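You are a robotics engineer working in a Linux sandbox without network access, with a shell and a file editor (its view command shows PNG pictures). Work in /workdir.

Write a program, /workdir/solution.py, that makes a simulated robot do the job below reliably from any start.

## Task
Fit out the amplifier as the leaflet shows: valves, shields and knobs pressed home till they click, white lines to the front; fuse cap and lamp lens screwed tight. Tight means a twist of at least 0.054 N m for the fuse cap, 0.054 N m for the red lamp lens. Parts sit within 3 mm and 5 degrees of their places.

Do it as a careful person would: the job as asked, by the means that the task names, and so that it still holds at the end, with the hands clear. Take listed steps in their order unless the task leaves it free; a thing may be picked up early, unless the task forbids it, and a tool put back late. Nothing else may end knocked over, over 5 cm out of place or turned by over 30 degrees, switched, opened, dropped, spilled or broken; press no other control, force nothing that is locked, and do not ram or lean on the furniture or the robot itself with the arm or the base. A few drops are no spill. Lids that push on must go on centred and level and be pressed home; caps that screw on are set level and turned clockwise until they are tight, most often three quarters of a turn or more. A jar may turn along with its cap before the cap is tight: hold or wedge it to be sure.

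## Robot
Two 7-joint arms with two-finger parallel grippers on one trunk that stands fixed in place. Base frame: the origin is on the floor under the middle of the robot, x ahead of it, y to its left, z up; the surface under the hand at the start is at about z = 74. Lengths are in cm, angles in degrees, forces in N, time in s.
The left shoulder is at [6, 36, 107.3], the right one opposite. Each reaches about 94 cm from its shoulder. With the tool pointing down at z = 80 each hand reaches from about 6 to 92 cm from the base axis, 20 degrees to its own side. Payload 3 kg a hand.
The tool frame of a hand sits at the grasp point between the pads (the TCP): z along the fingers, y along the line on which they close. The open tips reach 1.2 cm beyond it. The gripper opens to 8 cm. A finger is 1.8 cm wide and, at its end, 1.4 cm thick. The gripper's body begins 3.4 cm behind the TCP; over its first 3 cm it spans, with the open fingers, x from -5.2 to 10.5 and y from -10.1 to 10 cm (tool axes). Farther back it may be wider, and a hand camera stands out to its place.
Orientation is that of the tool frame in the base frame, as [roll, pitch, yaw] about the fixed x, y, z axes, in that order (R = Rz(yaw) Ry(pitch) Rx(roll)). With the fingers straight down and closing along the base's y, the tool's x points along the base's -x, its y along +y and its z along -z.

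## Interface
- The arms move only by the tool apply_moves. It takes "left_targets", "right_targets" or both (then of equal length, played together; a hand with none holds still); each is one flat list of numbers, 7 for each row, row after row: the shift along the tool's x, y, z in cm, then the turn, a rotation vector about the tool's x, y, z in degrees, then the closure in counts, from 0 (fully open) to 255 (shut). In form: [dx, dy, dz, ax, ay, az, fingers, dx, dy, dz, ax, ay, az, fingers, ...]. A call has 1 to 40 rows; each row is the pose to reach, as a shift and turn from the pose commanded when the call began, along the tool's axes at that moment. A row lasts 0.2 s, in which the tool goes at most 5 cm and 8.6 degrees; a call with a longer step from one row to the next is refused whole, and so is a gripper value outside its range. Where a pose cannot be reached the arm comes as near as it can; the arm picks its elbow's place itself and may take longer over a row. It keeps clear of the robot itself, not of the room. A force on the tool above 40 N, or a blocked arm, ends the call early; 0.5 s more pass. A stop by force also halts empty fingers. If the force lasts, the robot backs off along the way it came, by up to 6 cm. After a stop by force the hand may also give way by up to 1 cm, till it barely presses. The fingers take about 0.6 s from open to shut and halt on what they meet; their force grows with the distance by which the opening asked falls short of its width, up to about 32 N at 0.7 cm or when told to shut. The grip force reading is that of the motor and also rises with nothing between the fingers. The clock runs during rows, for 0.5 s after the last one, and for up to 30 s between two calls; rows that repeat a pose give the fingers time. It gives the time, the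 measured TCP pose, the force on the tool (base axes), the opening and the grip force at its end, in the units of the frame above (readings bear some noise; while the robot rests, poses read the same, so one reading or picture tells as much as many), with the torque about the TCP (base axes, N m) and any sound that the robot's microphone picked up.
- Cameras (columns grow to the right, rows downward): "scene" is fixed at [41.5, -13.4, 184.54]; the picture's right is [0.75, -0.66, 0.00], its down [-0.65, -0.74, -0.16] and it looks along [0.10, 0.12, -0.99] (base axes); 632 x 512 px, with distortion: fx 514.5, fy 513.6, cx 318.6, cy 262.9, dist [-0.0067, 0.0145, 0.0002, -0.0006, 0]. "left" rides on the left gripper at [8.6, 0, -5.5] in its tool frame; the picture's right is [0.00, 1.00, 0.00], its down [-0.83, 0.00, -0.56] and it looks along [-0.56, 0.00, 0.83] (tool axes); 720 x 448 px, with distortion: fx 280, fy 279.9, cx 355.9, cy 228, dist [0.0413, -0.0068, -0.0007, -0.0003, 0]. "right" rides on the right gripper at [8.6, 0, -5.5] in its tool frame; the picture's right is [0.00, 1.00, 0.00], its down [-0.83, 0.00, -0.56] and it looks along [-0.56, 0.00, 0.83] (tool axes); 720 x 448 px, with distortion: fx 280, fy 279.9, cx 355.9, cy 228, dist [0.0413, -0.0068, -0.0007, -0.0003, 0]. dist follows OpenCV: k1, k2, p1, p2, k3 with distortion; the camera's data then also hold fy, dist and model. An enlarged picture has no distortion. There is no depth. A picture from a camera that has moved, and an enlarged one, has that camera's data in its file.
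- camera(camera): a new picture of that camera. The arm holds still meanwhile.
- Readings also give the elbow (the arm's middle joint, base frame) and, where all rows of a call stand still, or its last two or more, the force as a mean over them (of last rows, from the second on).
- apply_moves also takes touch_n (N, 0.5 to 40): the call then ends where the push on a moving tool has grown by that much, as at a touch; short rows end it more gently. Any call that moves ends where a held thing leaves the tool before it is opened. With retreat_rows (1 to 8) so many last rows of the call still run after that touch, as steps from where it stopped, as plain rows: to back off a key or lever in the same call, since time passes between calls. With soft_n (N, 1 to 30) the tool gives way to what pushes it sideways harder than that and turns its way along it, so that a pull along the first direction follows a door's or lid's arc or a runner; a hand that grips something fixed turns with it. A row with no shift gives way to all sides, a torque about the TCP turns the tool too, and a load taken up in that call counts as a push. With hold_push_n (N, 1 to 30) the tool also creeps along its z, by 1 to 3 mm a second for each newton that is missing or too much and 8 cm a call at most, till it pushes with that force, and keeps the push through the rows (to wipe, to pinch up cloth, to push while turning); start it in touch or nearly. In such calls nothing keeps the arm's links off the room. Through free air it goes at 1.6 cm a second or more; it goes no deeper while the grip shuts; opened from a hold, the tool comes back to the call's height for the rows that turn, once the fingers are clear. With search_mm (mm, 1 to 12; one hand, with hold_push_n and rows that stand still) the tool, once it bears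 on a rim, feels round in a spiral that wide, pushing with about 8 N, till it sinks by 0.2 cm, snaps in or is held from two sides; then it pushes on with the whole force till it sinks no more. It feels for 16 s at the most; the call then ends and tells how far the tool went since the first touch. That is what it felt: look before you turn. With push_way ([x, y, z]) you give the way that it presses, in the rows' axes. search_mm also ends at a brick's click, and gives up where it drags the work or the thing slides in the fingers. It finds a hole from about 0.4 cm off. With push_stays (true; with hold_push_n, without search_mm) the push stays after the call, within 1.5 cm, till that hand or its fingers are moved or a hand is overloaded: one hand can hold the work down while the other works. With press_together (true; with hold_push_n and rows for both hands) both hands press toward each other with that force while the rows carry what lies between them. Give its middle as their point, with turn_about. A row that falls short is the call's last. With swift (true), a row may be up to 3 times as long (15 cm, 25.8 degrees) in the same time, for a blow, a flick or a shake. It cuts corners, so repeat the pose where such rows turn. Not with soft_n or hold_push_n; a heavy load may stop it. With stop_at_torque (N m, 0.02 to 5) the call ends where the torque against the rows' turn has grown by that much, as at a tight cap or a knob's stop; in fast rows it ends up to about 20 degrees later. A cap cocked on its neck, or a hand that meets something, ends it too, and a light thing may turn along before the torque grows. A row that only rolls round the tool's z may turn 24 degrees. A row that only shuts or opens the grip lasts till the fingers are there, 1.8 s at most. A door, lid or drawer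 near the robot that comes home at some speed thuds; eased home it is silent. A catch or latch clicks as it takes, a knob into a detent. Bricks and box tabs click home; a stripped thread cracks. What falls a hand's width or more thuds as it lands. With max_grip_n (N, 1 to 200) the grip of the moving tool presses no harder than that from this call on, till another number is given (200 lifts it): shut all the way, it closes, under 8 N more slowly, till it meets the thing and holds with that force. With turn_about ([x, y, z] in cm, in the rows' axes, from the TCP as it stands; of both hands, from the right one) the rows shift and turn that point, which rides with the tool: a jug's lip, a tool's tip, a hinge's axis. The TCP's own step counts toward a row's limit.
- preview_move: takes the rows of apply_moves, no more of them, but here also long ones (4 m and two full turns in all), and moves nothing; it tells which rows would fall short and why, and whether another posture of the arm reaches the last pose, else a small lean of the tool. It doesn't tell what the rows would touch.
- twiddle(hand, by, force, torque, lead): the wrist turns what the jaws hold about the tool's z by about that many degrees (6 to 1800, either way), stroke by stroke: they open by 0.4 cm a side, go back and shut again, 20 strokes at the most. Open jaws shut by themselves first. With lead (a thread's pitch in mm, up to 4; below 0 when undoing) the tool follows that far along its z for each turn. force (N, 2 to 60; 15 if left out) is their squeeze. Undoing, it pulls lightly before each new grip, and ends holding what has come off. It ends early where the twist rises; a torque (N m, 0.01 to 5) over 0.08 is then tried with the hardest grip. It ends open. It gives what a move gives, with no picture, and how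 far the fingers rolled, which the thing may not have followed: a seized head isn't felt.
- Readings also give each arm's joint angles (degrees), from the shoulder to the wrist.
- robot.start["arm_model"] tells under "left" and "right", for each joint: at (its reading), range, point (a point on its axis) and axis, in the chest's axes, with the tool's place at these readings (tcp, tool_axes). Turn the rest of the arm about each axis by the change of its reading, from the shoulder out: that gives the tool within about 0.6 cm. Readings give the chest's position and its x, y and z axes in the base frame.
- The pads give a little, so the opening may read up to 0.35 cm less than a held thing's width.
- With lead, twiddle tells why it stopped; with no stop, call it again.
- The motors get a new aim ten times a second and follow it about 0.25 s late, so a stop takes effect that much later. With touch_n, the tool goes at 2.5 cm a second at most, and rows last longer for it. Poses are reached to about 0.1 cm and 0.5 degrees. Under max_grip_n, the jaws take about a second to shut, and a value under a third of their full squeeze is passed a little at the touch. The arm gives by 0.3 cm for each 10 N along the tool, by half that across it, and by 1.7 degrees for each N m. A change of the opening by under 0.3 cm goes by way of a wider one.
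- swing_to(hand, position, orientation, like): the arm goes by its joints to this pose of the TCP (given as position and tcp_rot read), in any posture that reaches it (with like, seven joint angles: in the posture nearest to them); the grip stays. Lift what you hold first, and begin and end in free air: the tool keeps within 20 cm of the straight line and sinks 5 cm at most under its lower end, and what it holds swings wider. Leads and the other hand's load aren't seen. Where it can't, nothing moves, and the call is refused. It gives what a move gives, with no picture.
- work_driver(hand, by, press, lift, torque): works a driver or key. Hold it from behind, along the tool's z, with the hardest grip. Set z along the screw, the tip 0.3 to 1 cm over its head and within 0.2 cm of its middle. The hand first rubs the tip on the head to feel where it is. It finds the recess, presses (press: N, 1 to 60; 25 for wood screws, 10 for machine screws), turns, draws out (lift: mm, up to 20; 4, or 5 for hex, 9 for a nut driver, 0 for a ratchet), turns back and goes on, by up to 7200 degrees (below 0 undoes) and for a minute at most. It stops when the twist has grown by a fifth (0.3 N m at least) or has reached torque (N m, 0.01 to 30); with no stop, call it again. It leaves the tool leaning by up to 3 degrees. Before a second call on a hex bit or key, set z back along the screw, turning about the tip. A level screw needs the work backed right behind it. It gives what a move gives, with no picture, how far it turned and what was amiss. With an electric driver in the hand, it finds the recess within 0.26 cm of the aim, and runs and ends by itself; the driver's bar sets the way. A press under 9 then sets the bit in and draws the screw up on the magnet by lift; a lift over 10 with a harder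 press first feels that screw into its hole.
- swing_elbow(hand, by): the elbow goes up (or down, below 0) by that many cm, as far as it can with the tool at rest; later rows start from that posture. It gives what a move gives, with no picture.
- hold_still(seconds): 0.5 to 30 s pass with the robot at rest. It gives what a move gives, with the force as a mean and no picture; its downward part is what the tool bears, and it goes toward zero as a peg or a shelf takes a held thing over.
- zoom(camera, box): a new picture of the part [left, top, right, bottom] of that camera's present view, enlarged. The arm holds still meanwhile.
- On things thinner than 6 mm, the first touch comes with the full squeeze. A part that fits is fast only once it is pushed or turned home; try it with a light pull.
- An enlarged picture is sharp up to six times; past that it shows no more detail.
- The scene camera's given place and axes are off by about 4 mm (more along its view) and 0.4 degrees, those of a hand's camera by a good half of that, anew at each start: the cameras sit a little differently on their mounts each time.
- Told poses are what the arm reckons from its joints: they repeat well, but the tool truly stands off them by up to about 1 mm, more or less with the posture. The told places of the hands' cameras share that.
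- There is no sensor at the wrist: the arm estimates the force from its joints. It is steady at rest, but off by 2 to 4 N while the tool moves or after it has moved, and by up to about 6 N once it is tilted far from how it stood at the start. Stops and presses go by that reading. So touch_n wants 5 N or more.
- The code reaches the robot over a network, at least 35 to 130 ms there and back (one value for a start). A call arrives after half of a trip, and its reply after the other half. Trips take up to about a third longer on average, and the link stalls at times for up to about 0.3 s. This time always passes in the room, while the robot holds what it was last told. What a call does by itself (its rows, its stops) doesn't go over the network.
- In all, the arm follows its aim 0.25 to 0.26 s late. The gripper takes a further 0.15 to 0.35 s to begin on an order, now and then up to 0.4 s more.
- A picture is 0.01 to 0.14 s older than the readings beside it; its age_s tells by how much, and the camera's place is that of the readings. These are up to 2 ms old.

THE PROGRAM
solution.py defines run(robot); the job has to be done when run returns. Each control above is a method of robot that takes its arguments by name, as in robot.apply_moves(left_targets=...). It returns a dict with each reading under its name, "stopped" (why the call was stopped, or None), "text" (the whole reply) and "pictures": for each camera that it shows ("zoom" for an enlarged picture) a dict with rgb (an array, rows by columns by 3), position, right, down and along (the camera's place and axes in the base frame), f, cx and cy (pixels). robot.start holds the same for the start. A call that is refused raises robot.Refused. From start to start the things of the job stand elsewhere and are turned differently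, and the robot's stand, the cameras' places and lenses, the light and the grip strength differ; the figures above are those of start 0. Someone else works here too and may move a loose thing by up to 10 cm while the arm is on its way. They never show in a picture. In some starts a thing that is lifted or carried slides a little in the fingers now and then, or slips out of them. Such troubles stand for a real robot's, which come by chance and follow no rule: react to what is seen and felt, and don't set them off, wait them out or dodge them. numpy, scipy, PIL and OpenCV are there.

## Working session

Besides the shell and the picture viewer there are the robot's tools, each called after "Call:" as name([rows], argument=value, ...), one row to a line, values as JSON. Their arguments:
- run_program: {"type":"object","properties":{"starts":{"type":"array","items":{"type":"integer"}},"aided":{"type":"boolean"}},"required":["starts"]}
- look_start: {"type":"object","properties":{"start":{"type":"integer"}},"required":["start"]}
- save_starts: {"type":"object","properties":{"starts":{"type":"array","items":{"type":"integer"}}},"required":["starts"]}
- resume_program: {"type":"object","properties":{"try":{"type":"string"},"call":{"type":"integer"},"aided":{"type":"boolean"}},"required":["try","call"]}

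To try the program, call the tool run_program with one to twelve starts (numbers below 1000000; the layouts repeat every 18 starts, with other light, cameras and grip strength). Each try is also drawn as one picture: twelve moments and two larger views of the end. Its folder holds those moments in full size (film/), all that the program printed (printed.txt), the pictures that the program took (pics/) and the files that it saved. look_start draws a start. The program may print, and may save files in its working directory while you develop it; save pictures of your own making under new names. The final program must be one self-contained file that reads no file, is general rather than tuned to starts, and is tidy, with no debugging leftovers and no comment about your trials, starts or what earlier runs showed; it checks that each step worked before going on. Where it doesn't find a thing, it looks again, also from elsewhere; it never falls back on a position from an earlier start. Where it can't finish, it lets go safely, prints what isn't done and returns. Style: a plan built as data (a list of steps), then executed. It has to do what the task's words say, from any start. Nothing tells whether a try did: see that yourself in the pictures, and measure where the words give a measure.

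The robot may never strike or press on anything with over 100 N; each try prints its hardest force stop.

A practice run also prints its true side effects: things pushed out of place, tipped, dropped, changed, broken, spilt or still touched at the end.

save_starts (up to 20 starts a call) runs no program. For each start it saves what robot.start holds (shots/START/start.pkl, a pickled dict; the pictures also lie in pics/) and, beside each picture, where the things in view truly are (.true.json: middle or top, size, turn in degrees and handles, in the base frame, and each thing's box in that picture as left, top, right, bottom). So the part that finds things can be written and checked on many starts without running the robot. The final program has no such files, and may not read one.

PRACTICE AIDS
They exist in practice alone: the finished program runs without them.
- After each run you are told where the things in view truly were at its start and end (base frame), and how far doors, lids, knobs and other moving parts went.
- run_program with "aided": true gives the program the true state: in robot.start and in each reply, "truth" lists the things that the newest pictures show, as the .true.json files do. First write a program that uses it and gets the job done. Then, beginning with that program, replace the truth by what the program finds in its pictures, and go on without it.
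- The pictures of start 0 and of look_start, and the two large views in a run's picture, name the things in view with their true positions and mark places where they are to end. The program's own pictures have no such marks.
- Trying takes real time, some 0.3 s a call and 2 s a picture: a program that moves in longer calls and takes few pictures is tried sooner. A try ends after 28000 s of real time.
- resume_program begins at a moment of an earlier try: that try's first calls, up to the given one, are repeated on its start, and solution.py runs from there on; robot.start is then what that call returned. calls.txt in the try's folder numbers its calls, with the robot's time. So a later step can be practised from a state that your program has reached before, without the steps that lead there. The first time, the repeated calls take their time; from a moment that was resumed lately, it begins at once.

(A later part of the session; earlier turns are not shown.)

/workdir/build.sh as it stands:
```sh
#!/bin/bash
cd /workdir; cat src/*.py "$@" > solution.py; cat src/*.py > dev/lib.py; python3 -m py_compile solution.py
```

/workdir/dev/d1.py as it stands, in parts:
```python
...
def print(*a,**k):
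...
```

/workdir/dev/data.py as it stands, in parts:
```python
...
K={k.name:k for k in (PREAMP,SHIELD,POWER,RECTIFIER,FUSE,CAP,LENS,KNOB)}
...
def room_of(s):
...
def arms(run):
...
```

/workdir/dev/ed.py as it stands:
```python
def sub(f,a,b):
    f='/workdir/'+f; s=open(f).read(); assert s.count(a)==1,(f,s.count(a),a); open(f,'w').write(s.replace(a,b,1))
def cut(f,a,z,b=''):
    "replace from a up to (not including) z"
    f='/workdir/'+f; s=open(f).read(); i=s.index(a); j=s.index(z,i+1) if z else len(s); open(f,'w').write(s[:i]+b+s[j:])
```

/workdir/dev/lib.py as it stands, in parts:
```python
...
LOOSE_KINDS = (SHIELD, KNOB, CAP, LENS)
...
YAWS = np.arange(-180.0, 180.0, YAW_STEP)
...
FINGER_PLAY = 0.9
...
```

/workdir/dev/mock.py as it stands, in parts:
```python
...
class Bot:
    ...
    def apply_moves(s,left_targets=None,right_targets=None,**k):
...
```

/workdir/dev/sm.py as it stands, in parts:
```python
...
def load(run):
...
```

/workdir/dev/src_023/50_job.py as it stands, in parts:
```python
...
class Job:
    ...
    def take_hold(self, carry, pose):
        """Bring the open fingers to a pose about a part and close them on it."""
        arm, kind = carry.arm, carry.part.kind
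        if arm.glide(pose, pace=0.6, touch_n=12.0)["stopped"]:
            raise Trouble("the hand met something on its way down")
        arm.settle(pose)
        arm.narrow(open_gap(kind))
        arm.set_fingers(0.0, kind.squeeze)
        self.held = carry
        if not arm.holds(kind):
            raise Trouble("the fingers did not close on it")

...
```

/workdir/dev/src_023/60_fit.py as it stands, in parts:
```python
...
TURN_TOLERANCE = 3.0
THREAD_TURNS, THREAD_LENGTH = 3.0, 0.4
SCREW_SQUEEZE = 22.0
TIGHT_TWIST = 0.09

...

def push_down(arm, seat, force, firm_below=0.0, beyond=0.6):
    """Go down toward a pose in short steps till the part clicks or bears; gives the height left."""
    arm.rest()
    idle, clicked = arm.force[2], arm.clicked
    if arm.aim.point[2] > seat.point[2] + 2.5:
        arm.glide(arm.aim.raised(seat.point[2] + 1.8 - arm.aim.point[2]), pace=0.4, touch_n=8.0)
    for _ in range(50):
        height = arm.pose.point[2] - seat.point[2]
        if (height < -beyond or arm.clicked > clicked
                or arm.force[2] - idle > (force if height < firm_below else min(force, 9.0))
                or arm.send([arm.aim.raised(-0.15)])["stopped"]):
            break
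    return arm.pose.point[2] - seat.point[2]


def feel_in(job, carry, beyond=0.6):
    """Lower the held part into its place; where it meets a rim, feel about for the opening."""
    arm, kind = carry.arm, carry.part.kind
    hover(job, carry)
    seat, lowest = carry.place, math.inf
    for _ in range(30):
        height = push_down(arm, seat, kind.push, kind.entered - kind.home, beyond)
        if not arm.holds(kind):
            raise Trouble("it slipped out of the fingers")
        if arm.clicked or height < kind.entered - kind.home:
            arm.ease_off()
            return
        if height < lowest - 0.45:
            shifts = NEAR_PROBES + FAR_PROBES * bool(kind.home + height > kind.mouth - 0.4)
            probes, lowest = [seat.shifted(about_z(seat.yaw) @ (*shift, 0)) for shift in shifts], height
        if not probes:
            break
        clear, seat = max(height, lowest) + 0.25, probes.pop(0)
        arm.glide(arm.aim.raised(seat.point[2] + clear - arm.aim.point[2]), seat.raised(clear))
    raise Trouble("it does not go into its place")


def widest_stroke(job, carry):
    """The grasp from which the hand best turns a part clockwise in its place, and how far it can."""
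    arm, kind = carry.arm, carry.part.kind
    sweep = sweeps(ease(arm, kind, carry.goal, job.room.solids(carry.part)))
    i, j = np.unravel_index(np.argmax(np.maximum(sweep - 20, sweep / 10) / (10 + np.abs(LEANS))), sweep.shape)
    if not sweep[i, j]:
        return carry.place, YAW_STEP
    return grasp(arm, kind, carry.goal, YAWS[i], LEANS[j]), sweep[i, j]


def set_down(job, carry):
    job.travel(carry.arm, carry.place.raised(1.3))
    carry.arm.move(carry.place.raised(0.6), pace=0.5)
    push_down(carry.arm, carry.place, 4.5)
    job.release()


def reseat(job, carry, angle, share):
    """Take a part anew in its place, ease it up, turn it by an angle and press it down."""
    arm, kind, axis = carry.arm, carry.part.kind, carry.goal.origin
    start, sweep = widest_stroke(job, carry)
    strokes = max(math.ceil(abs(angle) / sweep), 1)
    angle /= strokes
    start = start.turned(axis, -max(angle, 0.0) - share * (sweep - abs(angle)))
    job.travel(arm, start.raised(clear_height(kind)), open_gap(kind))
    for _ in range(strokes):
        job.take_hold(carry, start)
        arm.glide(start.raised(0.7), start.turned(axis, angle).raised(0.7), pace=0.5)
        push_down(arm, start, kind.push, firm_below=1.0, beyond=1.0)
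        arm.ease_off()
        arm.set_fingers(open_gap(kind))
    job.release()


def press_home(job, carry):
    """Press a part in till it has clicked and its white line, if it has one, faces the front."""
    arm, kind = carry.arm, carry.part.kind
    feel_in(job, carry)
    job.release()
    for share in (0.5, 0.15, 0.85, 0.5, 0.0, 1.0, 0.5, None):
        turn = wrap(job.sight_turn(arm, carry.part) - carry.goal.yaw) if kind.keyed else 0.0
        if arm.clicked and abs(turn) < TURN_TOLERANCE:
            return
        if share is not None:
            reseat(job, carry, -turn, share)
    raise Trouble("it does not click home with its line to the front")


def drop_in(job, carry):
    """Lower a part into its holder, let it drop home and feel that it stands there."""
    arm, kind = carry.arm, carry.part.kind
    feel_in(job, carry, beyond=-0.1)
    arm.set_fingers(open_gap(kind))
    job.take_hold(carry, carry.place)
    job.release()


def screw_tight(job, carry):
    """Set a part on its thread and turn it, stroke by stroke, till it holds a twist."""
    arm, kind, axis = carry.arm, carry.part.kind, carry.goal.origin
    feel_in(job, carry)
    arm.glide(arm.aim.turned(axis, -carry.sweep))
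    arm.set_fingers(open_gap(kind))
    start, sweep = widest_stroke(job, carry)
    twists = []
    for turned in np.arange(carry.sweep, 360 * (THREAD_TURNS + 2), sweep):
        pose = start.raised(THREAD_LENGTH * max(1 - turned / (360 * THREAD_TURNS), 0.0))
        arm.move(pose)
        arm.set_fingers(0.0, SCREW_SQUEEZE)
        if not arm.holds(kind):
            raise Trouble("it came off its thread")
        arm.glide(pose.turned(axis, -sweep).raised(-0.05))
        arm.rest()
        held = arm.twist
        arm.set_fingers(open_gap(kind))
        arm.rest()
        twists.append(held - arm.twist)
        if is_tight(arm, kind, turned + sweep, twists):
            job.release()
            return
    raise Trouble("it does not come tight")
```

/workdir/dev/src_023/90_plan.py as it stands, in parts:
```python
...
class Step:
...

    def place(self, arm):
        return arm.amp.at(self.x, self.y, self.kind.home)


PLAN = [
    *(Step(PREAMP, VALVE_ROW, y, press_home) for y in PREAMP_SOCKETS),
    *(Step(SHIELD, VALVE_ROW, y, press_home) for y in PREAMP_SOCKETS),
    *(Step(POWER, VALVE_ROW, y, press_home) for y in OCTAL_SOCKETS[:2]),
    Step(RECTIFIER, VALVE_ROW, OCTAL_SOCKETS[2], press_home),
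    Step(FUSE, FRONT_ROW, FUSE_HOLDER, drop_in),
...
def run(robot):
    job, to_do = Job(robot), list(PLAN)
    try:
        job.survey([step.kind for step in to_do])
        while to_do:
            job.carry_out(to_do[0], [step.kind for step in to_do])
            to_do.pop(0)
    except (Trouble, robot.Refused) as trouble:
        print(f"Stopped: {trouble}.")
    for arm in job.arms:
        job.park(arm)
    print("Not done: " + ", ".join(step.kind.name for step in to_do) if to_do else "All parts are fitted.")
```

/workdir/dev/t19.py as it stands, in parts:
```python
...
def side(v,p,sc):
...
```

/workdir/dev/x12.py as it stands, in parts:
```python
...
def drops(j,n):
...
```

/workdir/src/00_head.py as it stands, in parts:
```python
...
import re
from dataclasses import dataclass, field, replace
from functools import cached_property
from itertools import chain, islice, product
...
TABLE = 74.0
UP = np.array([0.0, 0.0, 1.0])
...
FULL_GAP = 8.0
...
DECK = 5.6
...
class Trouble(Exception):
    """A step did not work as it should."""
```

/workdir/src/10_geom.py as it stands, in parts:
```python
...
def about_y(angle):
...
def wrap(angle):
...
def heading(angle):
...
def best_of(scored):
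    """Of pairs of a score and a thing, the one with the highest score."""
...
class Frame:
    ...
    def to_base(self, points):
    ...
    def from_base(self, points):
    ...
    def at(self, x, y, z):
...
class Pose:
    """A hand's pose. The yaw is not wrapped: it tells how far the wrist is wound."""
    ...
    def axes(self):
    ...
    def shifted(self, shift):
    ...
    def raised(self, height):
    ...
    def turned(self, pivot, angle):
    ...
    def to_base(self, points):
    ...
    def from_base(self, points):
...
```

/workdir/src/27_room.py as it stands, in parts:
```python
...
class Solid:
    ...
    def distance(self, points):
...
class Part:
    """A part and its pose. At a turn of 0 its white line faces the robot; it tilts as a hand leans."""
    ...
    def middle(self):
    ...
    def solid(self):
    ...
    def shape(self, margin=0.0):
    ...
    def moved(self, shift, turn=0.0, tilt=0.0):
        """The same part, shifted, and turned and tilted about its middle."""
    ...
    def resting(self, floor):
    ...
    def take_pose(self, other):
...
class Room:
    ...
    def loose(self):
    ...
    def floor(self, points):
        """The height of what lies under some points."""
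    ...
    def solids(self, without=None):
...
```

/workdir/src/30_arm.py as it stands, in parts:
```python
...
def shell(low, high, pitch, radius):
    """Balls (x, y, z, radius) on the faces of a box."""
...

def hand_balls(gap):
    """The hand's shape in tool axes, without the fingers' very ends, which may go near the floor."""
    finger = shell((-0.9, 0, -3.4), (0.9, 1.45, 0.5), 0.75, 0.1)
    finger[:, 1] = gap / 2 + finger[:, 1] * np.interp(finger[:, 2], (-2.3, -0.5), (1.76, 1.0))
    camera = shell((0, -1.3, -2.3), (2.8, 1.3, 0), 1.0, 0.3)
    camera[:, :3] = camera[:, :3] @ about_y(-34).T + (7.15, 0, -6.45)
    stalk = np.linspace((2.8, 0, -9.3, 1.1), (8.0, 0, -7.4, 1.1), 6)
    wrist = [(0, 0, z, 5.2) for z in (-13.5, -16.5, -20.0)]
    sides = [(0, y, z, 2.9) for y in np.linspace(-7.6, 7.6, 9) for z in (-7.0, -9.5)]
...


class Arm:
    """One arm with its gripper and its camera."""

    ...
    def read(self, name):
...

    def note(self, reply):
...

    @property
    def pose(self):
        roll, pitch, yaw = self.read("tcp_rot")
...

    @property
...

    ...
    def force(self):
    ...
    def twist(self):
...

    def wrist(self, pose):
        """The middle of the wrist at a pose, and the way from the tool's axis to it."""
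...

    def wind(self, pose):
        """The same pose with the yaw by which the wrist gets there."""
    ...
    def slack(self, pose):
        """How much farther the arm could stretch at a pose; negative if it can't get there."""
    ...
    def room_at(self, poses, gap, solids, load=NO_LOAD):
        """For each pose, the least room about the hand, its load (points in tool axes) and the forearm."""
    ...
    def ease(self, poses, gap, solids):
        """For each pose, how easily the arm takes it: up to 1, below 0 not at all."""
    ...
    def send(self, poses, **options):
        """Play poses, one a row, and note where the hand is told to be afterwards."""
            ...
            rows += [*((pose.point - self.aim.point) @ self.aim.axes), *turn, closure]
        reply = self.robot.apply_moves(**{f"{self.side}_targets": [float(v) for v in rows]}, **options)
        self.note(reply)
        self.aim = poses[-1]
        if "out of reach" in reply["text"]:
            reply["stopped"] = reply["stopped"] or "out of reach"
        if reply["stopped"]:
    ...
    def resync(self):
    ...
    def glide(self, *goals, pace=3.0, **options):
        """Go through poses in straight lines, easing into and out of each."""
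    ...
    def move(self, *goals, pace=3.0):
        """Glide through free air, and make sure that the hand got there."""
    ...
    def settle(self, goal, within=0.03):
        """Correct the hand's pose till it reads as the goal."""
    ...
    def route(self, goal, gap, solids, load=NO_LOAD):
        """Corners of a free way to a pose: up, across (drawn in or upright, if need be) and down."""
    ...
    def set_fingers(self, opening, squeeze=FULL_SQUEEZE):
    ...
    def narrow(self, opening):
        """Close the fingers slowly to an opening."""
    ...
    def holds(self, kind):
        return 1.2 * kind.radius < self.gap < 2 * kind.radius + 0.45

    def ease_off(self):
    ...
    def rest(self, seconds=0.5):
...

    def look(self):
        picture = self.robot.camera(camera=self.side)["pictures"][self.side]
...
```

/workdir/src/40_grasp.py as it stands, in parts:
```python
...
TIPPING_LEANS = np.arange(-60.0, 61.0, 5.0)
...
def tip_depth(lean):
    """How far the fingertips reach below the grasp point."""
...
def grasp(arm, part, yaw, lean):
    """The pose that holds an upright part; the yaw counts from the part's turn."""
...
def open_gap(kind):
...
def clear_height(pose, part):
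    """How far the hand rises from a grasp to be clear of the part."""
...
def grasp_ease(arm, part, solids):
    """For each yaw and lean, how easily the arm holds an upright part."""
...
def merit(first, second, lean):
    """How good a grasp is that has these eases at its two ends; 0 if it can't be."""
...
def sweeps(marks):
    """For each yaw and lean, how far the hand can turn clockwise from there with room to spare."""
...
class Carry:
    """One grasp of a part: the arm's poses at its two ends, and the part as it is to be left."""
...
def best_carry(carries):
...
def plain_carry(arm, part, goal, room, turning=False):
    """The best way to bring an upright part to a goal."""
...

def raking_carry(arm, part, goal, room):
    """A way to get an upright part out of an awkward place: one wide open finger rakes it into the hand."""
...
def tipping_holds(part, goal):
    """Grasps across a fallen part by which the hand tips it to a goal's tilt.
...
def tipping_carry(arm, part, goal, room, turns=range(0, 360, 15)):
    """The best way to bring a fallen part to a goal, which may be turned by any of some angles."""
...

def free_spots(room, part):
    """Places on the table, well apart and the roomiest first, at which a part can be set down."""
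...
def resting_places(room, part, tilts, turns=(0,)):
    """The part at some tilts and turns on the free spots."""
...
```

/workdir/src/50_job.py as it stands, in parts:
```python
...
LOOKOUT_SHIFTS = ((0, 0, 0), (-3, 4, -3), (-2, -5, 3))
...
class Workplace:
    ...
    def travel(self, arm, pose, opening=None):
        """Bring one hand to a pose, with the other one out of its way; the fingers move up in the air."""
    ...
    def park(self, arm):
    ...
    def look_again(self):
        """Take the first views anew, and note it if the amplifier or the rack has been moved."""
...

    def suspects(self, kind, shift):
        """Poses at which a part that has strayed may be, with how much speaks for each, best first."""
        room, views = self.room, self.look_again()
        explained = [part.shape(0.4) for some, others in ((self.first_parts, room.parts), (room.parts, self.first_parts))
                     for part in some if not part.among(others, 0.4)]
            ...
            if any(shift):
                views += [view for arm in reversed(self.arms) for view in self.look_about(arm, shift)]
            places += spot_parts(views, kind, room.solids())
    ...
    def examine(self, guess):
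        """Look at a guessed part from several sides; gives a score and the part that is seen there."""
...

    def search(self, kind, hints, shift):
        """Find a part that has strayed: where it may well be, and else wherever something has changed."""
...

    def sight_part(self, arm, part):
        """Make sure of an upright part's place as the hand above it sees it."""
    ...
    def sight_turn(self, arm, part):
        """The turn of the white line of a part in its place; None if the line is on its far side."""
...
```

```bash
cd /workdir/dev && python3 - <<'E'
from ed import *
sub('src/50_job.py','''    def suspects(self, kind, shift):
        """Poses at which a part that has strayed may be, with how much speaks for each, best first."""
        room, views = self.room, self.look_again()
''','''    def suspects(self, kind, views, shift):
        """Poses at which a part that has strayed may be, with how much speaks for each, best first."""
        room = self.room
''')
sub('src/50_job.py','views += [view for arm in reversed','views = views + [view for arm in reversed')
cut('src/50_job.py','    def search','    def sight_part','''    def search(self, suspects):
        """Examine the likeliest suspects, and note the part that is found."""
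        found = []
        for suspicion, guess in islice(suspects, 10):
            score, part = self.examine(guess)
            found.append((score + 0.3 * suspicion, part))
            if found[-1][0] > 0.97:
                break
        score, part = best_of(found)
        if score < 0.75:
            raise Trouble("the part is not found again")
        self.room.parts.append(part)

''')
sub('src/30_arm.py','''        reply = self.robot.apply_moves(**{f"{self.side}_targets": [float(v) for v in rows]}, **options)
''','''        try:
            reply = self.robot.apply_moves(**{f"{self.side}_targets": [float(v) for v in rows]}, **options)
        except self.robot.Refused as refusal:
            raise Trouble(f"the {self.side} arm refused a move ({refusal})") from refusal
''')
cut('src/30_arm.py','    @property\n    def twist','    def wrist')
sub('src/30_arm.py','''    def look(self):''','''    def feel_twist(self, count=12):
        """Several readings, as each is noisy, of the twist about the fingers."""
        twists = []
        for _ in range(count):
            self.rest()
            twists.append(-self.read("ft_torque") @ self.pose.axes[:, 2])
        return np.array(twists)

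    def look(self):''')
open('/workdir/src/55_job.py','w').write('''

# ---------------------------------------------------------------- carrying parts

MOST_CARRIES = 16


class Job(Workplace):
    """The handling that all steps share."""

    def onward(self, step, part):
        """The best carry that brings a part to its place or nearer to upright, or None."""
        room = self.room
        if part.upright:
            turning = step.fasten is screw_tight
            return best_carry(plain_carry(arm, part, step.goal(arm), room, turning) for arm in self.arms)
        if part.lying and part.kind not in LOOSE_KINDS:
            level = abs(part.tilt - 91) < 6
            return best_carry(tipping_carry(arm, part, step.goal(arm), room) for arm in self.arms if level)
        goals = resting_places(room, part, (0, 15) if part.lying else (90, 105))[:6]
        return best_carry(tipping_carry(arm, part, goal, room) for goal, arm in product(goals, self.arms))

    def aside(self, part, goals):
        """A carry that moves a part, as it stands or lies, to one of some goals, or None."""
        ways = (plain_carry, raking_carry) if part.upright else (partial(tipping_carry, turns=[0]),)
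        carries = (best_carry(way(arm, part, goal, self.room) for arm in self.arms)
                   for way, goal in product(ways, islice(goals, 4)))
        return next(filter(None, carries), None)

    def options(self, step, parts):
        """Carries toward a step: straight on, else by way of a free spot, else clearing the way."""
        def handy(goal):
            carry = self.onward(step, goal)
            return carry and carry.merit > 1.0

        room = self.room
        yield best_carry(self.onward(step, part) for part in parts)
        for part in parts:
            tilt, turns = (90, range(0, 360, 45)) if part.lying else (part.tilt, [0])
            yield self.aside(part, filter(handy, resting_places(room, part, [tilt], turns)))
        point = parts[0].middle
        neighbours = [other for other in room.loose() if other is not parts[0] and other.solid.distance(point) < 11]
        for other in sorted(neighbours, key=lambda other: other.solid.distance(point + 6 * UP)):
            goals = resting_places(room, other, [90 if other.lying else other.tilt])
            yield self.aside(other, (goal for goal in goals if math.dist(goal.middle, point) > 15))

    def choose(self, step):
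        """The next carry toward a step; a part that lies loose on the amplifier goes first."""
        parts = [part for part in self.room.loose() if part.kind is step.kind]
        if not parts:
            raise Trouble("none is seen")
        parts = [part for part in parts if self.room.floor(part.middle) > TABLE + DECK - 1] or parts
        carry = next(filter(None, self.options(step, parts)), None)
        if carry is None:
            raise Trouble("none can be reached")
        return carry

    def take_hold(self, carry, pose):
        """Bring the open fingers to a pose about a part and close them on it."""
        arm, kind = carry.arm, carry.part.kind
        if arm.glide(pose, pace=0.6, touch_n=12.0)["stopped"]:
            raise Trouble("the hand met something on its way down")
        arm.settle(pose)
        arm.narrow(open_gap(kind))
        arm.set_fingers(0.0, kind.squeeze)
        self.held = replace(carry, pick=pose)
        if not arm.holds(kind):
            raise Trouble("the fingers did not close on it")

    def fetch(self, carry):
        """Take a part and lift it off."""
        arm, part, pick = carry.arm, carry.part, carry.pick
        above = clear_height(pick, part)
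        if part.upright:
            poses = [replace(pick, lean=pick.lean - 5 * k).raised(above + k)
                     for k in range(max(round(pick.lean / 5), 0), -1, -1)]
            self.travel(arm, max(poses, key=lambda pose: min(arm.slack(pose), 0.6)), carry.opening)
            arm.rest()
            before = replace(part)
            self.sight_part(arm, part)
            pick = pick.turned(before.foot, part.turn - before.turn).shifted(part.foot - before.foot)
        else:
            self.travel(arm, pick.raised(above), carry.opening)
        arm.move(pick.raised(above), pick.raised(above - 1.2))
        arm.clicked = False
        self.take_hold(carry, pick)
        arm.move(pick.raised(3.0), pace=0.8)
        if not arm.holds(part.kind):
            raise Trouble("it slipped out of the fingers")

    def release(self):
        """Let go of the held part at its goal and rise clear of it."""
        carry, arm, self.held = self.held, self.held.arm, None
        carry.part.take_pose(carry.goal)
        arm.set_fingers(open_gap(carry.part.kind))
        arm.resync()
        arm.move(arm.aim.raised(clear_height(carry.place, carry.goal)), pace=1.2)

    def free_hands(self):
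        """Put back what is still held, or else lower it on to what lies below; then rise."""
        carry = self.held
        if carry and carry.arm.holds(carry.part.kind):
            self.held = replace(carry, place=carry.pick, goal=replace(carry.part))
            with suppress(Trouble):
                set_down(self, self.held)
        self.held = None
        for arm in self.arms:
            arm.resync()
            if arm.opening == 0 and arm.gap > 0.3:
                arm.glide(arm.aim.raised(TABLE + 1.6 - arm.aim.point[2]), pace=0.5, touch_n=7.0)
                arm.set_fingers(arm.gap + FINGER_PLAY)
            if arm.aim.point[2] < TABLE + 19:
                arm.glide(arm.aim.raised(min(TABLE + 20 - arm.aim.point[2], 10.0)), pace=1.2)

    def recover(self, step, carry, shift):
        """Get the hands free after a mishap, and find out where things are now."""
        arrived = carry and math.dist(carry.arm.pose.point, carry.place.point) < 8
        self.free_hands()
        views = self.look_again()
        if carry:
            kind, hints = carry.part.kind, [replace(carry.goal, fitted=False)] * arrived + [carry.part]
        else:
            kind, hints = step.kind, [part for part in self.room.loose() if part.kind is step.kind][:1]
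        self.room.parts = [part for part in self.room.parts if part not in hints]
        self.search(chain(((0.5, hint) for hint in hints), self.suspects(kind, views, shift)))

    def advance(self, step, carry):
        """Make one carry; tells whether that has done the step."""
        part, fallen = carry.part, not carry.part.upright
        self.fetch(carry)
        if carry.goal.fitted:
            step.fasten(self, carry)
            part.fitted = True
        else:
            set_down(self, carry)
            if fallen:
                self.room.parts.remove(part)
                self.search([(0.5, part.moved(0, 0, 90 * round(part.tilt / 90) - part.tilt))])
        return part.fitted

    def carry_out(self, step):
        """Do one step of the plan, in as many carries as it takes, and again if it fails."""
        shifts = list(2 * LOOKOUT_SHIFTS)
        for _ in range(MOST_CARRIES):
            carry = None
            try:
                carry = self.choose(step)
                if self.advance(step, carry):
                    return
            except Trouble as trouble:
                print(f"Trouble with the {step.kind.name}: {trouble}.")
                if not shifts:
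                    break
                with suppress(Trouble):
                    self.recover(step, carry, shifts.pop(0))
        raise Trouble(f"the {step.kind.name} could not be fitted")

    def stand_back(self):
        with suppress(Trouble):
            self.free_hands()
            for arm in self.arms:
                self.park(arm)
''')
sub('src/00_head.py','from dataclasses','from contextlib import suppress\nfrom dataclasses')
sub('src/00_head.py','import cached_property','import cached_property, partial')

f='src/60_fit.py'
sub(f,'TIGHT_TWIST = 0.09','TIGHT_TWIST = 0.054')
cut(f,'def push_down','def feel_in','''def push_down(arm, seat, force, firm_below=0.0, beyond=0.6):
    """Go down toward a pose in short steps till the part bears or is past its click; gives the height left."""
    arm.rest()
    idle, clicked, since_click = arm.force[2], arm.clicked, 0
    if arm.aim.point[2] > seat.point[2] + 2.5:
        arm.glide(arm.aim.raised(seat.point[2] + 1.8 - arm.aim.point[2]), pace=0.4, touch_n=8.0)
    for _ in range(50):
        height = arm.pose.point[2] - seat.point[2]
        since_click += arm.clicked > clicked
        if (height < -beyond or since_click > 2
                or arm.force[2] - idle > (force if height < firm_below else min(force, 9.0))
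                or arm.send([arm.aim.raised(-0.15)])["stopped"]):
            break
    return arm.pose.point[2] - seat.point[2]


''')
sub(f,'''    arm, kind = carry.arm, carry.part.kind
    sweep = sweeps(ease(arm, kind, carry.goal, job.room.solids(carry.part)))''','''    sweep = sweeps(grasp_ease(carry.arm, carry.goal, job.room.solids(carry.part)))''')
sub(f,'grasp(arm, kind, carry.goal, YAWS[i]','grasp(carry.arm, carry.goal, YAWS[i]')
sub(f,'''    push_down(carry.arm, carry.place, 4.5)
''','''    if not carry.arm.holds(carry.part.kind):
        raise Trouble("it slipped out of the fingers")
    push_down(carry.arm, carry.place, 4.5)
''')
sub(f,'''    arm, kind, axis = carry.arm, carry.part.kind, carry.goal.origin
    start, sweep = widest_stroke(job, carry)
    strokes''','''    arm, kind, axis = carry.arm, carry.part.kind, carry.goal.foot
    start, sweep = widest_stroke(job, carry)
    strokes''')
sub(f,'start.raised(clear_height(kind))','start.raised(clear_height(start, carry.goal))')
sub(f,'''        turn = wrap(job.sight_turn(arm, carry.part) - carry.goal.yaw) if kind.keyed else 0.0
        if arm.clicked and abs(turn) < TURN_TOLERANCE:
            return
        if share is not None:
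            reseat(job, carry, -turn, share)''','''        turn = job.sight_turn(arm, carry.part) if kind.keyed else carry.goal.turn
        missing = 115.0 if turn is None else wrap(carry.goal.turn - turn)
        if arm.clicked and abs(missing) < TURN_TOLERANCE:
            return
        if share is not None:
            reseat(job, carry, missing, share)''')
cut(f,'def drop_in',None,'''def drop_in(job, carry):
    """Lower a part into its holder, let it drop home and feel that it stands there."""
    feel_in(job, carry, beyond=-0.1)
    job.release()
    pose, _ = widest_stroke(job, carry)
    job.travel(carry.arm, pose.raised(clear_height(pose, carry.goal)))
    job.take_hold(carry, pose)
    job.release()


def screw_tight(job, carry):
    """Set a part on its thread and turn it, stroke by stroke, till the fingers slip on it with a twist."""
    arm, kind, axis = carry.arm, carry.part.kind, carry.goal.foot
    feel_in(job, carry)
    arm.glide(arm.aim.turned(axis, -carry.sweep))
    job.release()
    start, sweep = widest_stroke(job, carry)
    above, twists = start.raised(clear_height(start, carry.goal)), []
    job.travel(arm, above)
    for turns in np.arange(carry.sweep, 720 * THREAD_TURNS, sweep) / 360:
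        pose = start.raised(THREAD_LENGTH * max(1 - turns / THREAD_TURNS, 0.0))
        arm.move(pose, pace=0.8)
        arm.set_fingers(0.0, SCREW_SQUEEZE)
        if not arm.holds(kind):
            raise Trouble("it came off its thread")
        arm.glide(pose.turned(axis, -sweep).raised(-0.05))
        borne = arm.feel_twist() if turns > THREAD_TURNS + 0.6 else None
        arm.set_fingers(open_gap(kind))
        if borne is not None:
            twists += list(borne - arm.feel_twist())
            if np.mean(twists) - np.std(twists) / math.sqrt(len(twists)) > TIGHT_TWIST:
                arm.move(above, pace=1.2)
                return
    raise Trouble("it does not come tight")
''')
f='src/90_plan.py'
sub(f,'''    def place(self, arm):
        return arm.amp.at(self.x, self.y, self.kind.home)''','''    def goal(self, arm):
        return Part(self.kind, arm.amp.to_base([self.x, self.y, self.kind.home]), arm.amp.yaw, fitted=True)''')
cut(f,'        while to_do','    print("Not done','''        for step in PLAN:
            job.carry_out(step)
            to_do.remove(step)
    except Trouble as trouble:
        print(f"Stopped: {trouble}.")
    job.stand_back()
''')
E
cd /workdir && ./build.sh && cd dev && cat > t25.py <<'E'
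# planner on dropped samples
from data import *
import time,sys
from multiprocessing import Pool
S=pickle.load(open('/workdir/survey/drops.pkl','rb')); F={f[0]:f[1:] for f in pickle.load(open('/workdir/survey/dropfit2.pkl','rb'))}
class R: start=pickle.load(open('/workdir/shots/0/start.pkl','rb'))
def play(room,p):
    j=Job(R); j.room=room; k=p.kind
    for a in j.arms: a.amp=room.amp
    step=next(s for s in PLAN if s.kind is k); o=[]; t=time.time()
    for _ in range(8):
        c=next(filter(None,j.options(step,[p])),None)
        if c is None: o.append('STUCK'); break
        o.append('%s%s%.0f>%.0f/%.1f'%(c.part.kind.name[:2]*(c.part is not p),c.arm.side[0].upper(),c.pick.lean,c.place.lean,c.merit))
        try:
            a=c.arm; a.aim=a.parking; a.route(c.pick.raised(clear_height(c.pick,c.part)),c.opening,room.solids()); a.aim=c.pick.raised(3); a.route(c.place.raised(2),c.opening,room.solids(c.part),c.place.from_base(c.goal.shape(.3)[::3]))
        except Trouble: o.append('NOWAY')
        if c.goal.fitted: break
        g=c.goal; c.part.take_pose(g.moved(0,0,90*round(g.tilt/90)-g.tilt).resting(74))
    else: o.append('STUCK')
    return ' '.join(o)+' %.0fs'%(time.time()-t)
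def one(i):
    s=S[i]; k=K[s['kind']]; room=room_of(s['state']); p=Part(k,*F[i]); f=room.floor(p.middle)
    if abs(p.shape()[:,2].min()-f)<.5: p=p.resting(f)
    room.parts.append(p); return '%d %s %.0f z%.0f: %s'%(i,k.name[:6],p.tilt,f-74,play(room,p))
if __name__=='__main__':
    with Pool(2) as P: print(*P.map(one,[i for i in F if F[i][2]>1],1),sep='\n')
E
export OMP_NUM_THREADS=1 OPENBLAS_NUM_THREADS=1; time timeout 570 python3 t25.py
```

```text
0 shield 90 z0: R30>-45/1.6 R-10>-10/2.2 2s
1 knob 180 z0: R-45>30/1.6 R-45>30/1.5 R0>0/2.0 3s
2 fuse c 92 z0: R5>2/2.2 R30>-45/1.6 R-5>-5/2.2 6s
3 power  92 z0: R5>2/2.2 R-45>45/1.5 2s
6 shield 91 z6: STUCK 7s
9 power  92 z0: STUCK 2s
11 preamp 91 z0: L-5>-4/2.2 L-45>45/1.5 3s
13 shield 91 z0: R-25>51/1.0 R30>30/1.7 2s
14 knob 85 z0: STUCK 5s
15 rectif 95 z0: R10>5/1.7 R-45>45/1.5 2s
16 preamp 90 z0: L0>0/2.3 L-45>45/1.5 4s
17 shield 92 z0: R0>-2/2.2 R-35>40/1.6 R-10>-10/2.2 6s
18 knob 180 z0: R30>-45/1.1 R0>0/2.2 R30>-45/1.6 R0>0/2.0 8s
19 fuse c 90 z6: STUCK 7s
20 power  91 z2: prL-1>-1/0.6 NOWAY L20>21/2.0 L-45>45/1.5 18s
21 fuse 89 z0: reL-0>-0/1.5 NOWAY L0>1/2.2 L-45>45/1.2 19s
22 preamp 90 z0: R0>0/2.2 R-45>45/1.1 2s
25 knob 180 z6: R30>-45/1.5 R0>0/2.2 R30>-45/1.6 R0>0/2.0 9s
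26 rectif 115 z6: R15>-10/2.1 R-45>45/1.5 2s
27 preamp 90 z6: STUCK 5s
28 shield 92 z0: R25>-52/1.6 R-10>-10/2.2 2s
30 power  94 z0: reL0>0/2.3 STUCK 8s
31 fuse 90 z0: STUCK 4s
32 preamp 92 z0: STUCK 3s
33 knob 180 z0: R-45>30/1.5 R-45>30/1.5 R0>0/2.0 3s
40 shield 90 z0: R-5>-5/1.5 R15>-60/1.2 R-10>-10/2.2 5s
41 knob 95 z6: R-40>-45/0.6 R30>-45/1.6 R0>0/2.0 7s
43 power  92 z6: R-35>58/1.2 0s
44 fuse 90 z0: reR35>35/1.1 STUCK 9s
45 preamp 90 z6: R-40>-40/1.3 R-45>45/1.1 2s
46 knob 180 z6: R30>-45/1.3 R0>0/2.2 R30>-45/1.6 R0>0/2.0 8s
47 shield 89 z0: shR-10>-10/2.2 knR0>0/2.3 STUCK 16s
real	1m37.648s
user	2m56.538s
sys	0m3.412s
```

```bash
cd /workdir/dev && cat > t26.py <<'E'
from t25 import *
A=arms(0)
for i in map(int,sys.argv[1:]):
    s=S[i]; k=K[s['kind']]; room=room_of(s['state']); p=Part(k,*F[i]); f=room.floor(p.middle); p=p.resting(f); so=room.solids()
    d=[x.distance(p.shape()[p.shape()[:,2]>p.middle[2]-.3]).min() for x in so]; o=np.argsort(d)[:3]
    g=p.moved(0,0,90-p.tilt); B=[]
    for hold,yaw,leans in tipping_holds(p,g):
        for a in A:
            q=a.wind(Pose(p.to_base(hold),p.turn+yaw,leans[0])); B.append((round(a.slack(q),1),round(a.room_at([q],open_gap(k),so)[0],2),leans[0],a.side[0]))
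    print(i,k.name[:5],p.middle.round(1),'amp',room.amp.from_base(p.middle).round(1),'turn %.0f'%wrap(p.turn),[(int(j),round(d[j],1)) for j in o],'best',[float(x) for x in max(B,key=lambda b:min(b[0]/5,b[1]))[:3]],len(B),len(resting_places(room,p,[90])))
E
python3 t26.py 6 9 14 19 20 21 27 30 31 32 44 47
```

```text
6 shiel [68.4  0.5 81.1] amp [ 2.5 -8.4  7.1] turn -94 [(5, np.float64(0.3)), (4, np.float64(1.1)), (0, np.float64(1.3))] best [12.7, -1.92, 40.0] 544 7
9 power [41.  13.  75.7] amp [-24.9   4.    1.7] turn -22 [(0, np.float64(10.2)), (17, np.float64(12.5)), (18, np.float64(12.9))] best [19.1, 1.5, -30.0] 416 7
14 knob [52.7 16.3 75.1] amp [-13.3   7.3   1.1] turn 102 [(0, np.float64(2.7)), (17, np.float64(5.3)), (16, np.float64(5.3))] best [-2.4, -0.83, 0.0] 576 7
19 fuse  [63.  -5.3 80.5] amp [-3.  -4.3  6.5] turn -136 [(12, np.float64(0.4)), (0, np.float64(0.7)), (13, np.float64(2.2))] best [0.9, 0.21, 35.0] 600 7
20 power [69.9 31.2 77.4] amp [ 3.9 32.2  3.4] turn 151 [(21, np.float64(1.1)), (31, np.float64(1.5)), (23, np.float64(2.1))] best [11.0, 0.75, 20.0] 400 7
21 fuse [54.8 22.2 74.3] amp [-11.2  23.2   0.3] turn -14 [(31, np.float64(2.3)), (0, np.float64(5.7)), (15, np.float64(8.6))] best [16.7, 0.76, 0.0] 576 7
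27 pream [58.8  5.5 80.7] amp [-7.2  6.5  6.6] turn 168 [(0, np.float64(0.9)), (17, np.float64(1.8)), (10, np.float64(2.6))] best [1.2, 0.04, -40.0] 600 7
30 power [61.6 43.8 75.8] amp [-4.2 44.7  1.9] turn -76 [(31, np.float64(2.4)), (23, np.float64(4.5)), (41, np.float64(6.5))] best [21.7, 1.5, -25.0] 400 7
31 fuse [53.8 19.1 74.3] amp [-12.1  20.1   0.3] turn 74 [(0, np.float64(3.3)), (31, np.float64(3.8)), (15, np.float64(6.7))] best [13.8, 0.61, -30.0] 600 7
32 pream [48.8 16.7 75.2] amp [-17.1  17.7   1.2] turn 88 [(0, np.float64(6.7)), (31, np.float64(8.3)), (15, np.float64(9.0))] best [7.3, 0.9, -30.0] 576 7
44 fuse [57.5 22.2 74.3] amp [-8.5 23.2  0.3] turn 70 [(31, np.float64(1.7)), (0, np.float64(4.8)), (23, np.float64(6.4))] best [9.0, 0.25, 0.0] 600 7
47 shiel [ 75.7 -25.8  75.5] amp [  9.6 -24.8   1.5] turn 14 [(22, np.float64(3.0)), (23, np.float64(5.2)), (0, np.float64(6.4))] best [10.3, -0.06, 0.0] 544 7
```

```bash
cd /workdir/dev && python3 - <<'E'
from ed import *
f='src/40_grasp.py'
cut(f,'def raking_carry','def free_spots','''def fouls(pose, part):
    """Whether the hand's body would touch the part that its fingers hold."""
    near, kind = part.from_base(pose.to_base(HAND_BODY[:, :3])), part.kind
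    return np.any((np.hypot(near[:, 0], near[:, 1]) < kind.radius + 0.6)
                  & (np.abs(near[:, 2] - kind.height / 2) < kind.height / 2 + 0.6))


def awkward_carry(arm, part, room, opening, endwise=False):
    """A way to lift a part out of an awkward place; a wide open finger may rake it into the hand."""
    kind, solids, dice = part.kind, room.solids(part), np.random.default_rng(0)
    play = max((opening - (kind.height if endwise else 2 * kind.radius) - (1.5 if part.lying else 0.7)) / 2, 0.0)
    low, high = (0.1, max(kind.radius - 0.3, 0.1)) if part.lying else (kind.tips, kind.tips + 0.55)

    def poses(yaw, lean, roll, aside, ahead, higher):
        """The pose in which the fingers come down, and that in which they then hold the part."""
        yaw, lean, tips = 180 * yaw, 45 * lean, low + abs(higher) * (high - low)
        roll *= min(math.degrees((tips + 0.2 * part.upright - 0.1) / (opening / 2 + 1.45)), 14 if part.lying else 5)
        if part.lying:
            square = 90 * endwise + 180 * (yaw > 0)
            yaw = square + (abs(yaw) - 90) / 90 * min(2 + 10 * play, 20)
            under = part.to_base(UP * kind.height * (0.5 + 0.2 * ahead * (not endwise))) - UP * kind.radius
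        else:
            square = yaw
            under = part.middle - UP * kind.height / 2 + 0.35 * ahead * heading(part.turn + yaw)
        held = Pose(under + UP * (tips + tip_depth(lean)), part.turn + square, lean)
        point = held.point + play * aside * heading(part.turn + yaw + 90)
        return arm.wind(Pose(point, part.turn + yaw, lean, roll)), held

    tries = dice.uniform(-1, 1, (4000, 6))
    for spread in 0.8 ** np.arange(14):
        picks = [poses(*values)[0] for values in tries]
        marks = np.minimum(arm.room_at(picks, opening, solids),
                           [-9.0 if part.lying and fouls(pick, part) else 0.7 * arm.slack(pick) - 0.2 for pick in picks])
        order = np.argsort(np.abs(tries) @ (0, 0.1, 0.05, 0.05, 0.05, 0.05) - np.minimum(marks, 0.6))
        mark, best = marks[order[0]], tries[order[:25]]
        if mark < -2.0:
            break
        jitter = dice.normal(size=(300, 6)) * (0.06, 0.13, 0.6, 0.3, 0.6, 0.3) * spread
        tries = np.clip(np.vstack([best, np.repeat(best, 12, 0) + jitter]), -1, 1)
    return Carry(arm, part, *poses(*best[0]), replace(part), opening, mark)


def redirected(carry, goal, room, turns):
    """A carry with the same hold on its part, ending at a goal turned by the easiest of some angles."""
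    arm = carry.arm
    hold, yaw = carry.goal.from_base(carry.place.point), carry.place.yaw - carry.goal.turn
    lean = carry.place.lean + math.cos(math.radians(yaw)) * (goal.tilt - carry.goal.tilt)
    ends = [goal.moved(0, turn) for turn in turns]
    poses = [arm.wind(Pose(end.to_base(hold), end.turn + yaw, lean)) for end in ends]
    marks = arm.ease(poses, carry.opening, room.solids(carry.part))
    i = np.argmax(marks - 0.0004 * np.abs([pose.yaw for pose in poses]))
    worth = merit(min(carry.merit, 1.0), marks[i], max(abs(lean), abs(carry.pick.lean)))
    return replace(carry, place=poses[i], goal=ends[i], merit=float(worth))


def tipping_carry(arm, part, goal, room):
    """The best way to take a fallen part across its upper end and tip it to a goal by leaning the hand."""
    kind, solids, carries = part.kind, room.solids(part), []
    upper = kind.tips + tip_depth(45.0)
    for side, lean in product((1, -1), TIPPING_LEANS):
        hold = UP * (upper if part.lying else kind.height - upper)
        last_lean = lean + side * (goal.tilt - part.tilt)
        for end, end_lean in ((part, lean), (goal, last_lean)):
            lowest = end.shape()[:, 2].min() + 0.1 + tip_depth(end_lean)
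            hold = end.from_base(np.maximum(end.to_base(hold), (-np.inf, -np.inf, lowest)))
        if abs(last_lean) <= TIPPING_LEANS[-1]:
            starts = [part.moved(0, turn) for turn in ([0] if part.lying else YAWS[::6])]
            picks = [arm.wind(Pose(start.to_base(hold), start.turn + 90 - 90 * side, lean)) for start in starts]
            mark, (pick, start) = best_of(zip(arm.ease(picks, open_gap(kind), solids), zip(picks, starts)))
            if mark > 0 and not fouls(pick, start):
                carries.append(redirected(Carry(arm, part, pick, pick, start, open_gap(kind), mark), goal, room, YAWS[::3]))
    return best_carry(carries)


''')
f='src/30_arm.py'
cut(f,'def hand_balls','class Arm','''# The hand's shape in tool axes: its body, the block behind that, the camera, its stalk and the wrist.
CAMERA_BOX = shell((0, -1.3, -2.3), (2.8, 1.3, 0), 1.0, 0.3)
HAND_BODY = np.vstack([shell((-1.9, -10.1, -5.6), (1.9, 10.1, -3.4), 1.1, 0.3),
                       [(0, y, z, 2.9) for y in np.linspace(-7.6, 7.6, 9) for z in (-7.0, -9.5)],
                       shell((-5.2, -1.6, -8.15), (-2.95, 1.6, -4.45), 1.2, 0.3),
                       np.c_[CAMERA_BOX[:, :3] @ about_y(-34).T + (7.15, 0, -6.45), CAMERA_BOX[:, 3]],
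                       np.linspace((2.8, 0, -9.3, 1.1), (8.0, 0, -7.4, 1.1), 6),
                       [(0, 0, z, 5.2) for z in (-13.5, -16.5, -20.0)]])


def hand_balls(gap):
    """The hand with its fingers, but for their very ends, which may go near the floor."""
    finger = shell((-0.9, 0, -3.4), (0.9, 1.45, 0.5), 0.75, 0.1)
    finger[:, 1] = gap / 2 + finger[:, 1] * np.interp(finger[:, 2], (-2.3, -0.5), (1.76, 1.0))
    return np.vstack([finger, finger * (1, -1, 1, 1), HAND_BODY])


''')
f='src/55_job.py'
cut(f,'    def aside','    def choose','''    def asides(self, part, handy):
        """Carries that move a part, as it stands or lies, to a free spot that passes a test."""
        room, kind = self.room, part.kind
        ways = [partial(plain_carry, goal=replace(part)) if part.upright else partial(awkward_carry, opening=open_gap(kind))]
        if part.lying or kind in LOOSE_KINDS:
            ways.append(partial(awkward_carry, opening=FULL_GAP))
        if part.lying and kind.height + 1.5 < FULL_GAP:
            ways.append(partial(awkward_carry, opening=kind.height + 1.5, endwise=True))
        lifts = []
        for way in ways:
            lifts += [way(arm, part, room=room) for arm in self.arms]
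            if max(lift.merit for lift in lifts) > 0.3:
                break
        goals = resting_places(room, part, [90], YAWS[::9]) if part.lying else resting_places(room, part, [part.tilt])
        for lift, goal in product(sorted(lifts, key=lambda lift: -lift.merit), goals):
            if lift.merit > 0:
                carry = redirected(lift, goal, room, [0] if part.lying else YAWS)
                if carry.merit > 0 and handy(carry.goal):
                    yield carry

    def options(self, step, parts):
        """Carries toward a step: straight on, else by way of a free spot, else clearing the way."""
        def handy(goal):
            carry = self.onward(step, goal)
            return carry and carry.merit > 1.0

        yield best_carry(self.onward(step, part) for part in parts)
        for part in parts:
            yield from self.asides(part, handy)
        point = parts[0].middle
        near = [other for other in self.room.loose() if other is not parts[0] and other.solid.distance(point) < 11]
        for other in sorted(near, key=lambda other: other.solid.distance(point + 6 * UP)):
            yield from self.asides(other, lambda goal: math.dist(goal.middle, point) > 15)

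''')
sub(f,'        arm.set_fingers(open_gap(carry.part.kind))\n        arm.resync()','        arm.set_fingers(max(open_gap(carry.part.kind), (arm.gap + 0.7) * (arm.opening == 0)))\n        arm.resync()')
sub('src/30_arm.py','''        return 1.2 * kind.radius < self.gap < 2 * kind.radius + 0.45
''','''        """Whether the fingers are shut on such a part, across it or from end to end."""
        across = 1.2 * kind.radius < self.gap < 2 * kind.radius + 0.45
        return self.opening == 0 and (across or abs(self.gap - kind.height) < 0.6)
''')
E
cd /workdir && ./build.sh && cd dev; export OMP_NUM_THREADS=1 OPENBLAS_NUM_THREADS=1; time timeout 570 python3 t25.py
```

```text
0 shield 90 z0: R30>-45/1.6 R-10>-10/2.2 2s
1 knob 180 z0: R-45>30/1.6 R-45>30/1.5 R0>0/2.0 3s
2 fuse c 92 z0: R0>3/2.1 R-40>35/1.5 R-5>-5/2.2 8s
3 power  92 z0: L-0>2/2.1 L-45>45/1.5 8s
6 shield 91 z6: R20>20/1.8 R-35>40/1.6 R30>30/1.7 31s
9 power  92 z0: L-0>2/2.1 L-30>60/1.4 6s
11 preamp 91 z0: L-8>-6/1.9 L-45>45/1.5 10s
13 shield 91 z0: R-25>51/1.0 R30>30/1.7 1s
14 knob 85 z0: STUCK 41s
15 rectif 95 z0: L13>8/1.9 L-45>45/1.5 9s
16 preamp 90 z0: L-0>-0/2.1 L-45>45/1.5 9s
17 shield 92 z0: R-0>-3/1.9 R-35>40/1.6 R-10>-10/2.2 9s
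18 knob 180 z0: R30>-45/1.1 R0>0/2.1 R30>-45/1.6 R0>0/2.0 10s
19 fuse c 90 z6: R-3>-3/1.8 R30>-45/1.6 R-5>-5/2.2 12s
20 power  91 z2: L10>11/1.3 L-45>45/1.5 8s
21 fuse 89 z0: L0>1/2.1 L-45>45/1.2 8s
22 preamp 90 z0: R0>0/2.1 R-45>45/1.1 9s
25 knob 180 z6: R30>-45/1.5 R0>0/1.3 R-45>30/1.5 R0>0/2.0 10s
26 rectif 115 z6: R0>25/1.6 R-45>45/1.5 8s
27 preamp 90 z6: R-28>-28/1.7 R-45>45/1.1 9s
28 shield 92 z0: R25>-52/1.6 R-10>-10/2.2 2s
30 power  94 z0: L2>6/1.9 NOWAY L-45>45/1.5 7s
31 fuse 90 z0: L-29>-29/1.5 L-45>45/1.2 7s
32 preamp 92 z0: L-30>-33/1.4 L-45>45/1.5 7s
33 knob 180 z0: R-45>30/1.5 R-45>30/1.5 R0>0/2.0 3s
40 shield 90 z0: R0>0/1.2 R-35>40/1.6 R-10>-10/2.2 9s
41 knob 95 z6: R-0>-5/2.0 R-45>30/1.5 R0>0/2.0 12s
43 power  92 z6: R-35>58/1.2 0s
44 fuse 90 z0: L1>1/1.7 L-45>45/1.2 8s
45 preamp 90 z6: R-15>-15/1.9 R-45>45/1.1 9s
46 knob 180 z6: R30>-45/1.3 R-0>-0/2.1 R-45>30/1.5 R0>0/2.0 9s
47 shield 89 z0: R0>1/1.2 R-35>40/1.6 R-10>-10/2.2 10s
real	2m32.394s
user	4m41.122s
sys	0m12.040s
```

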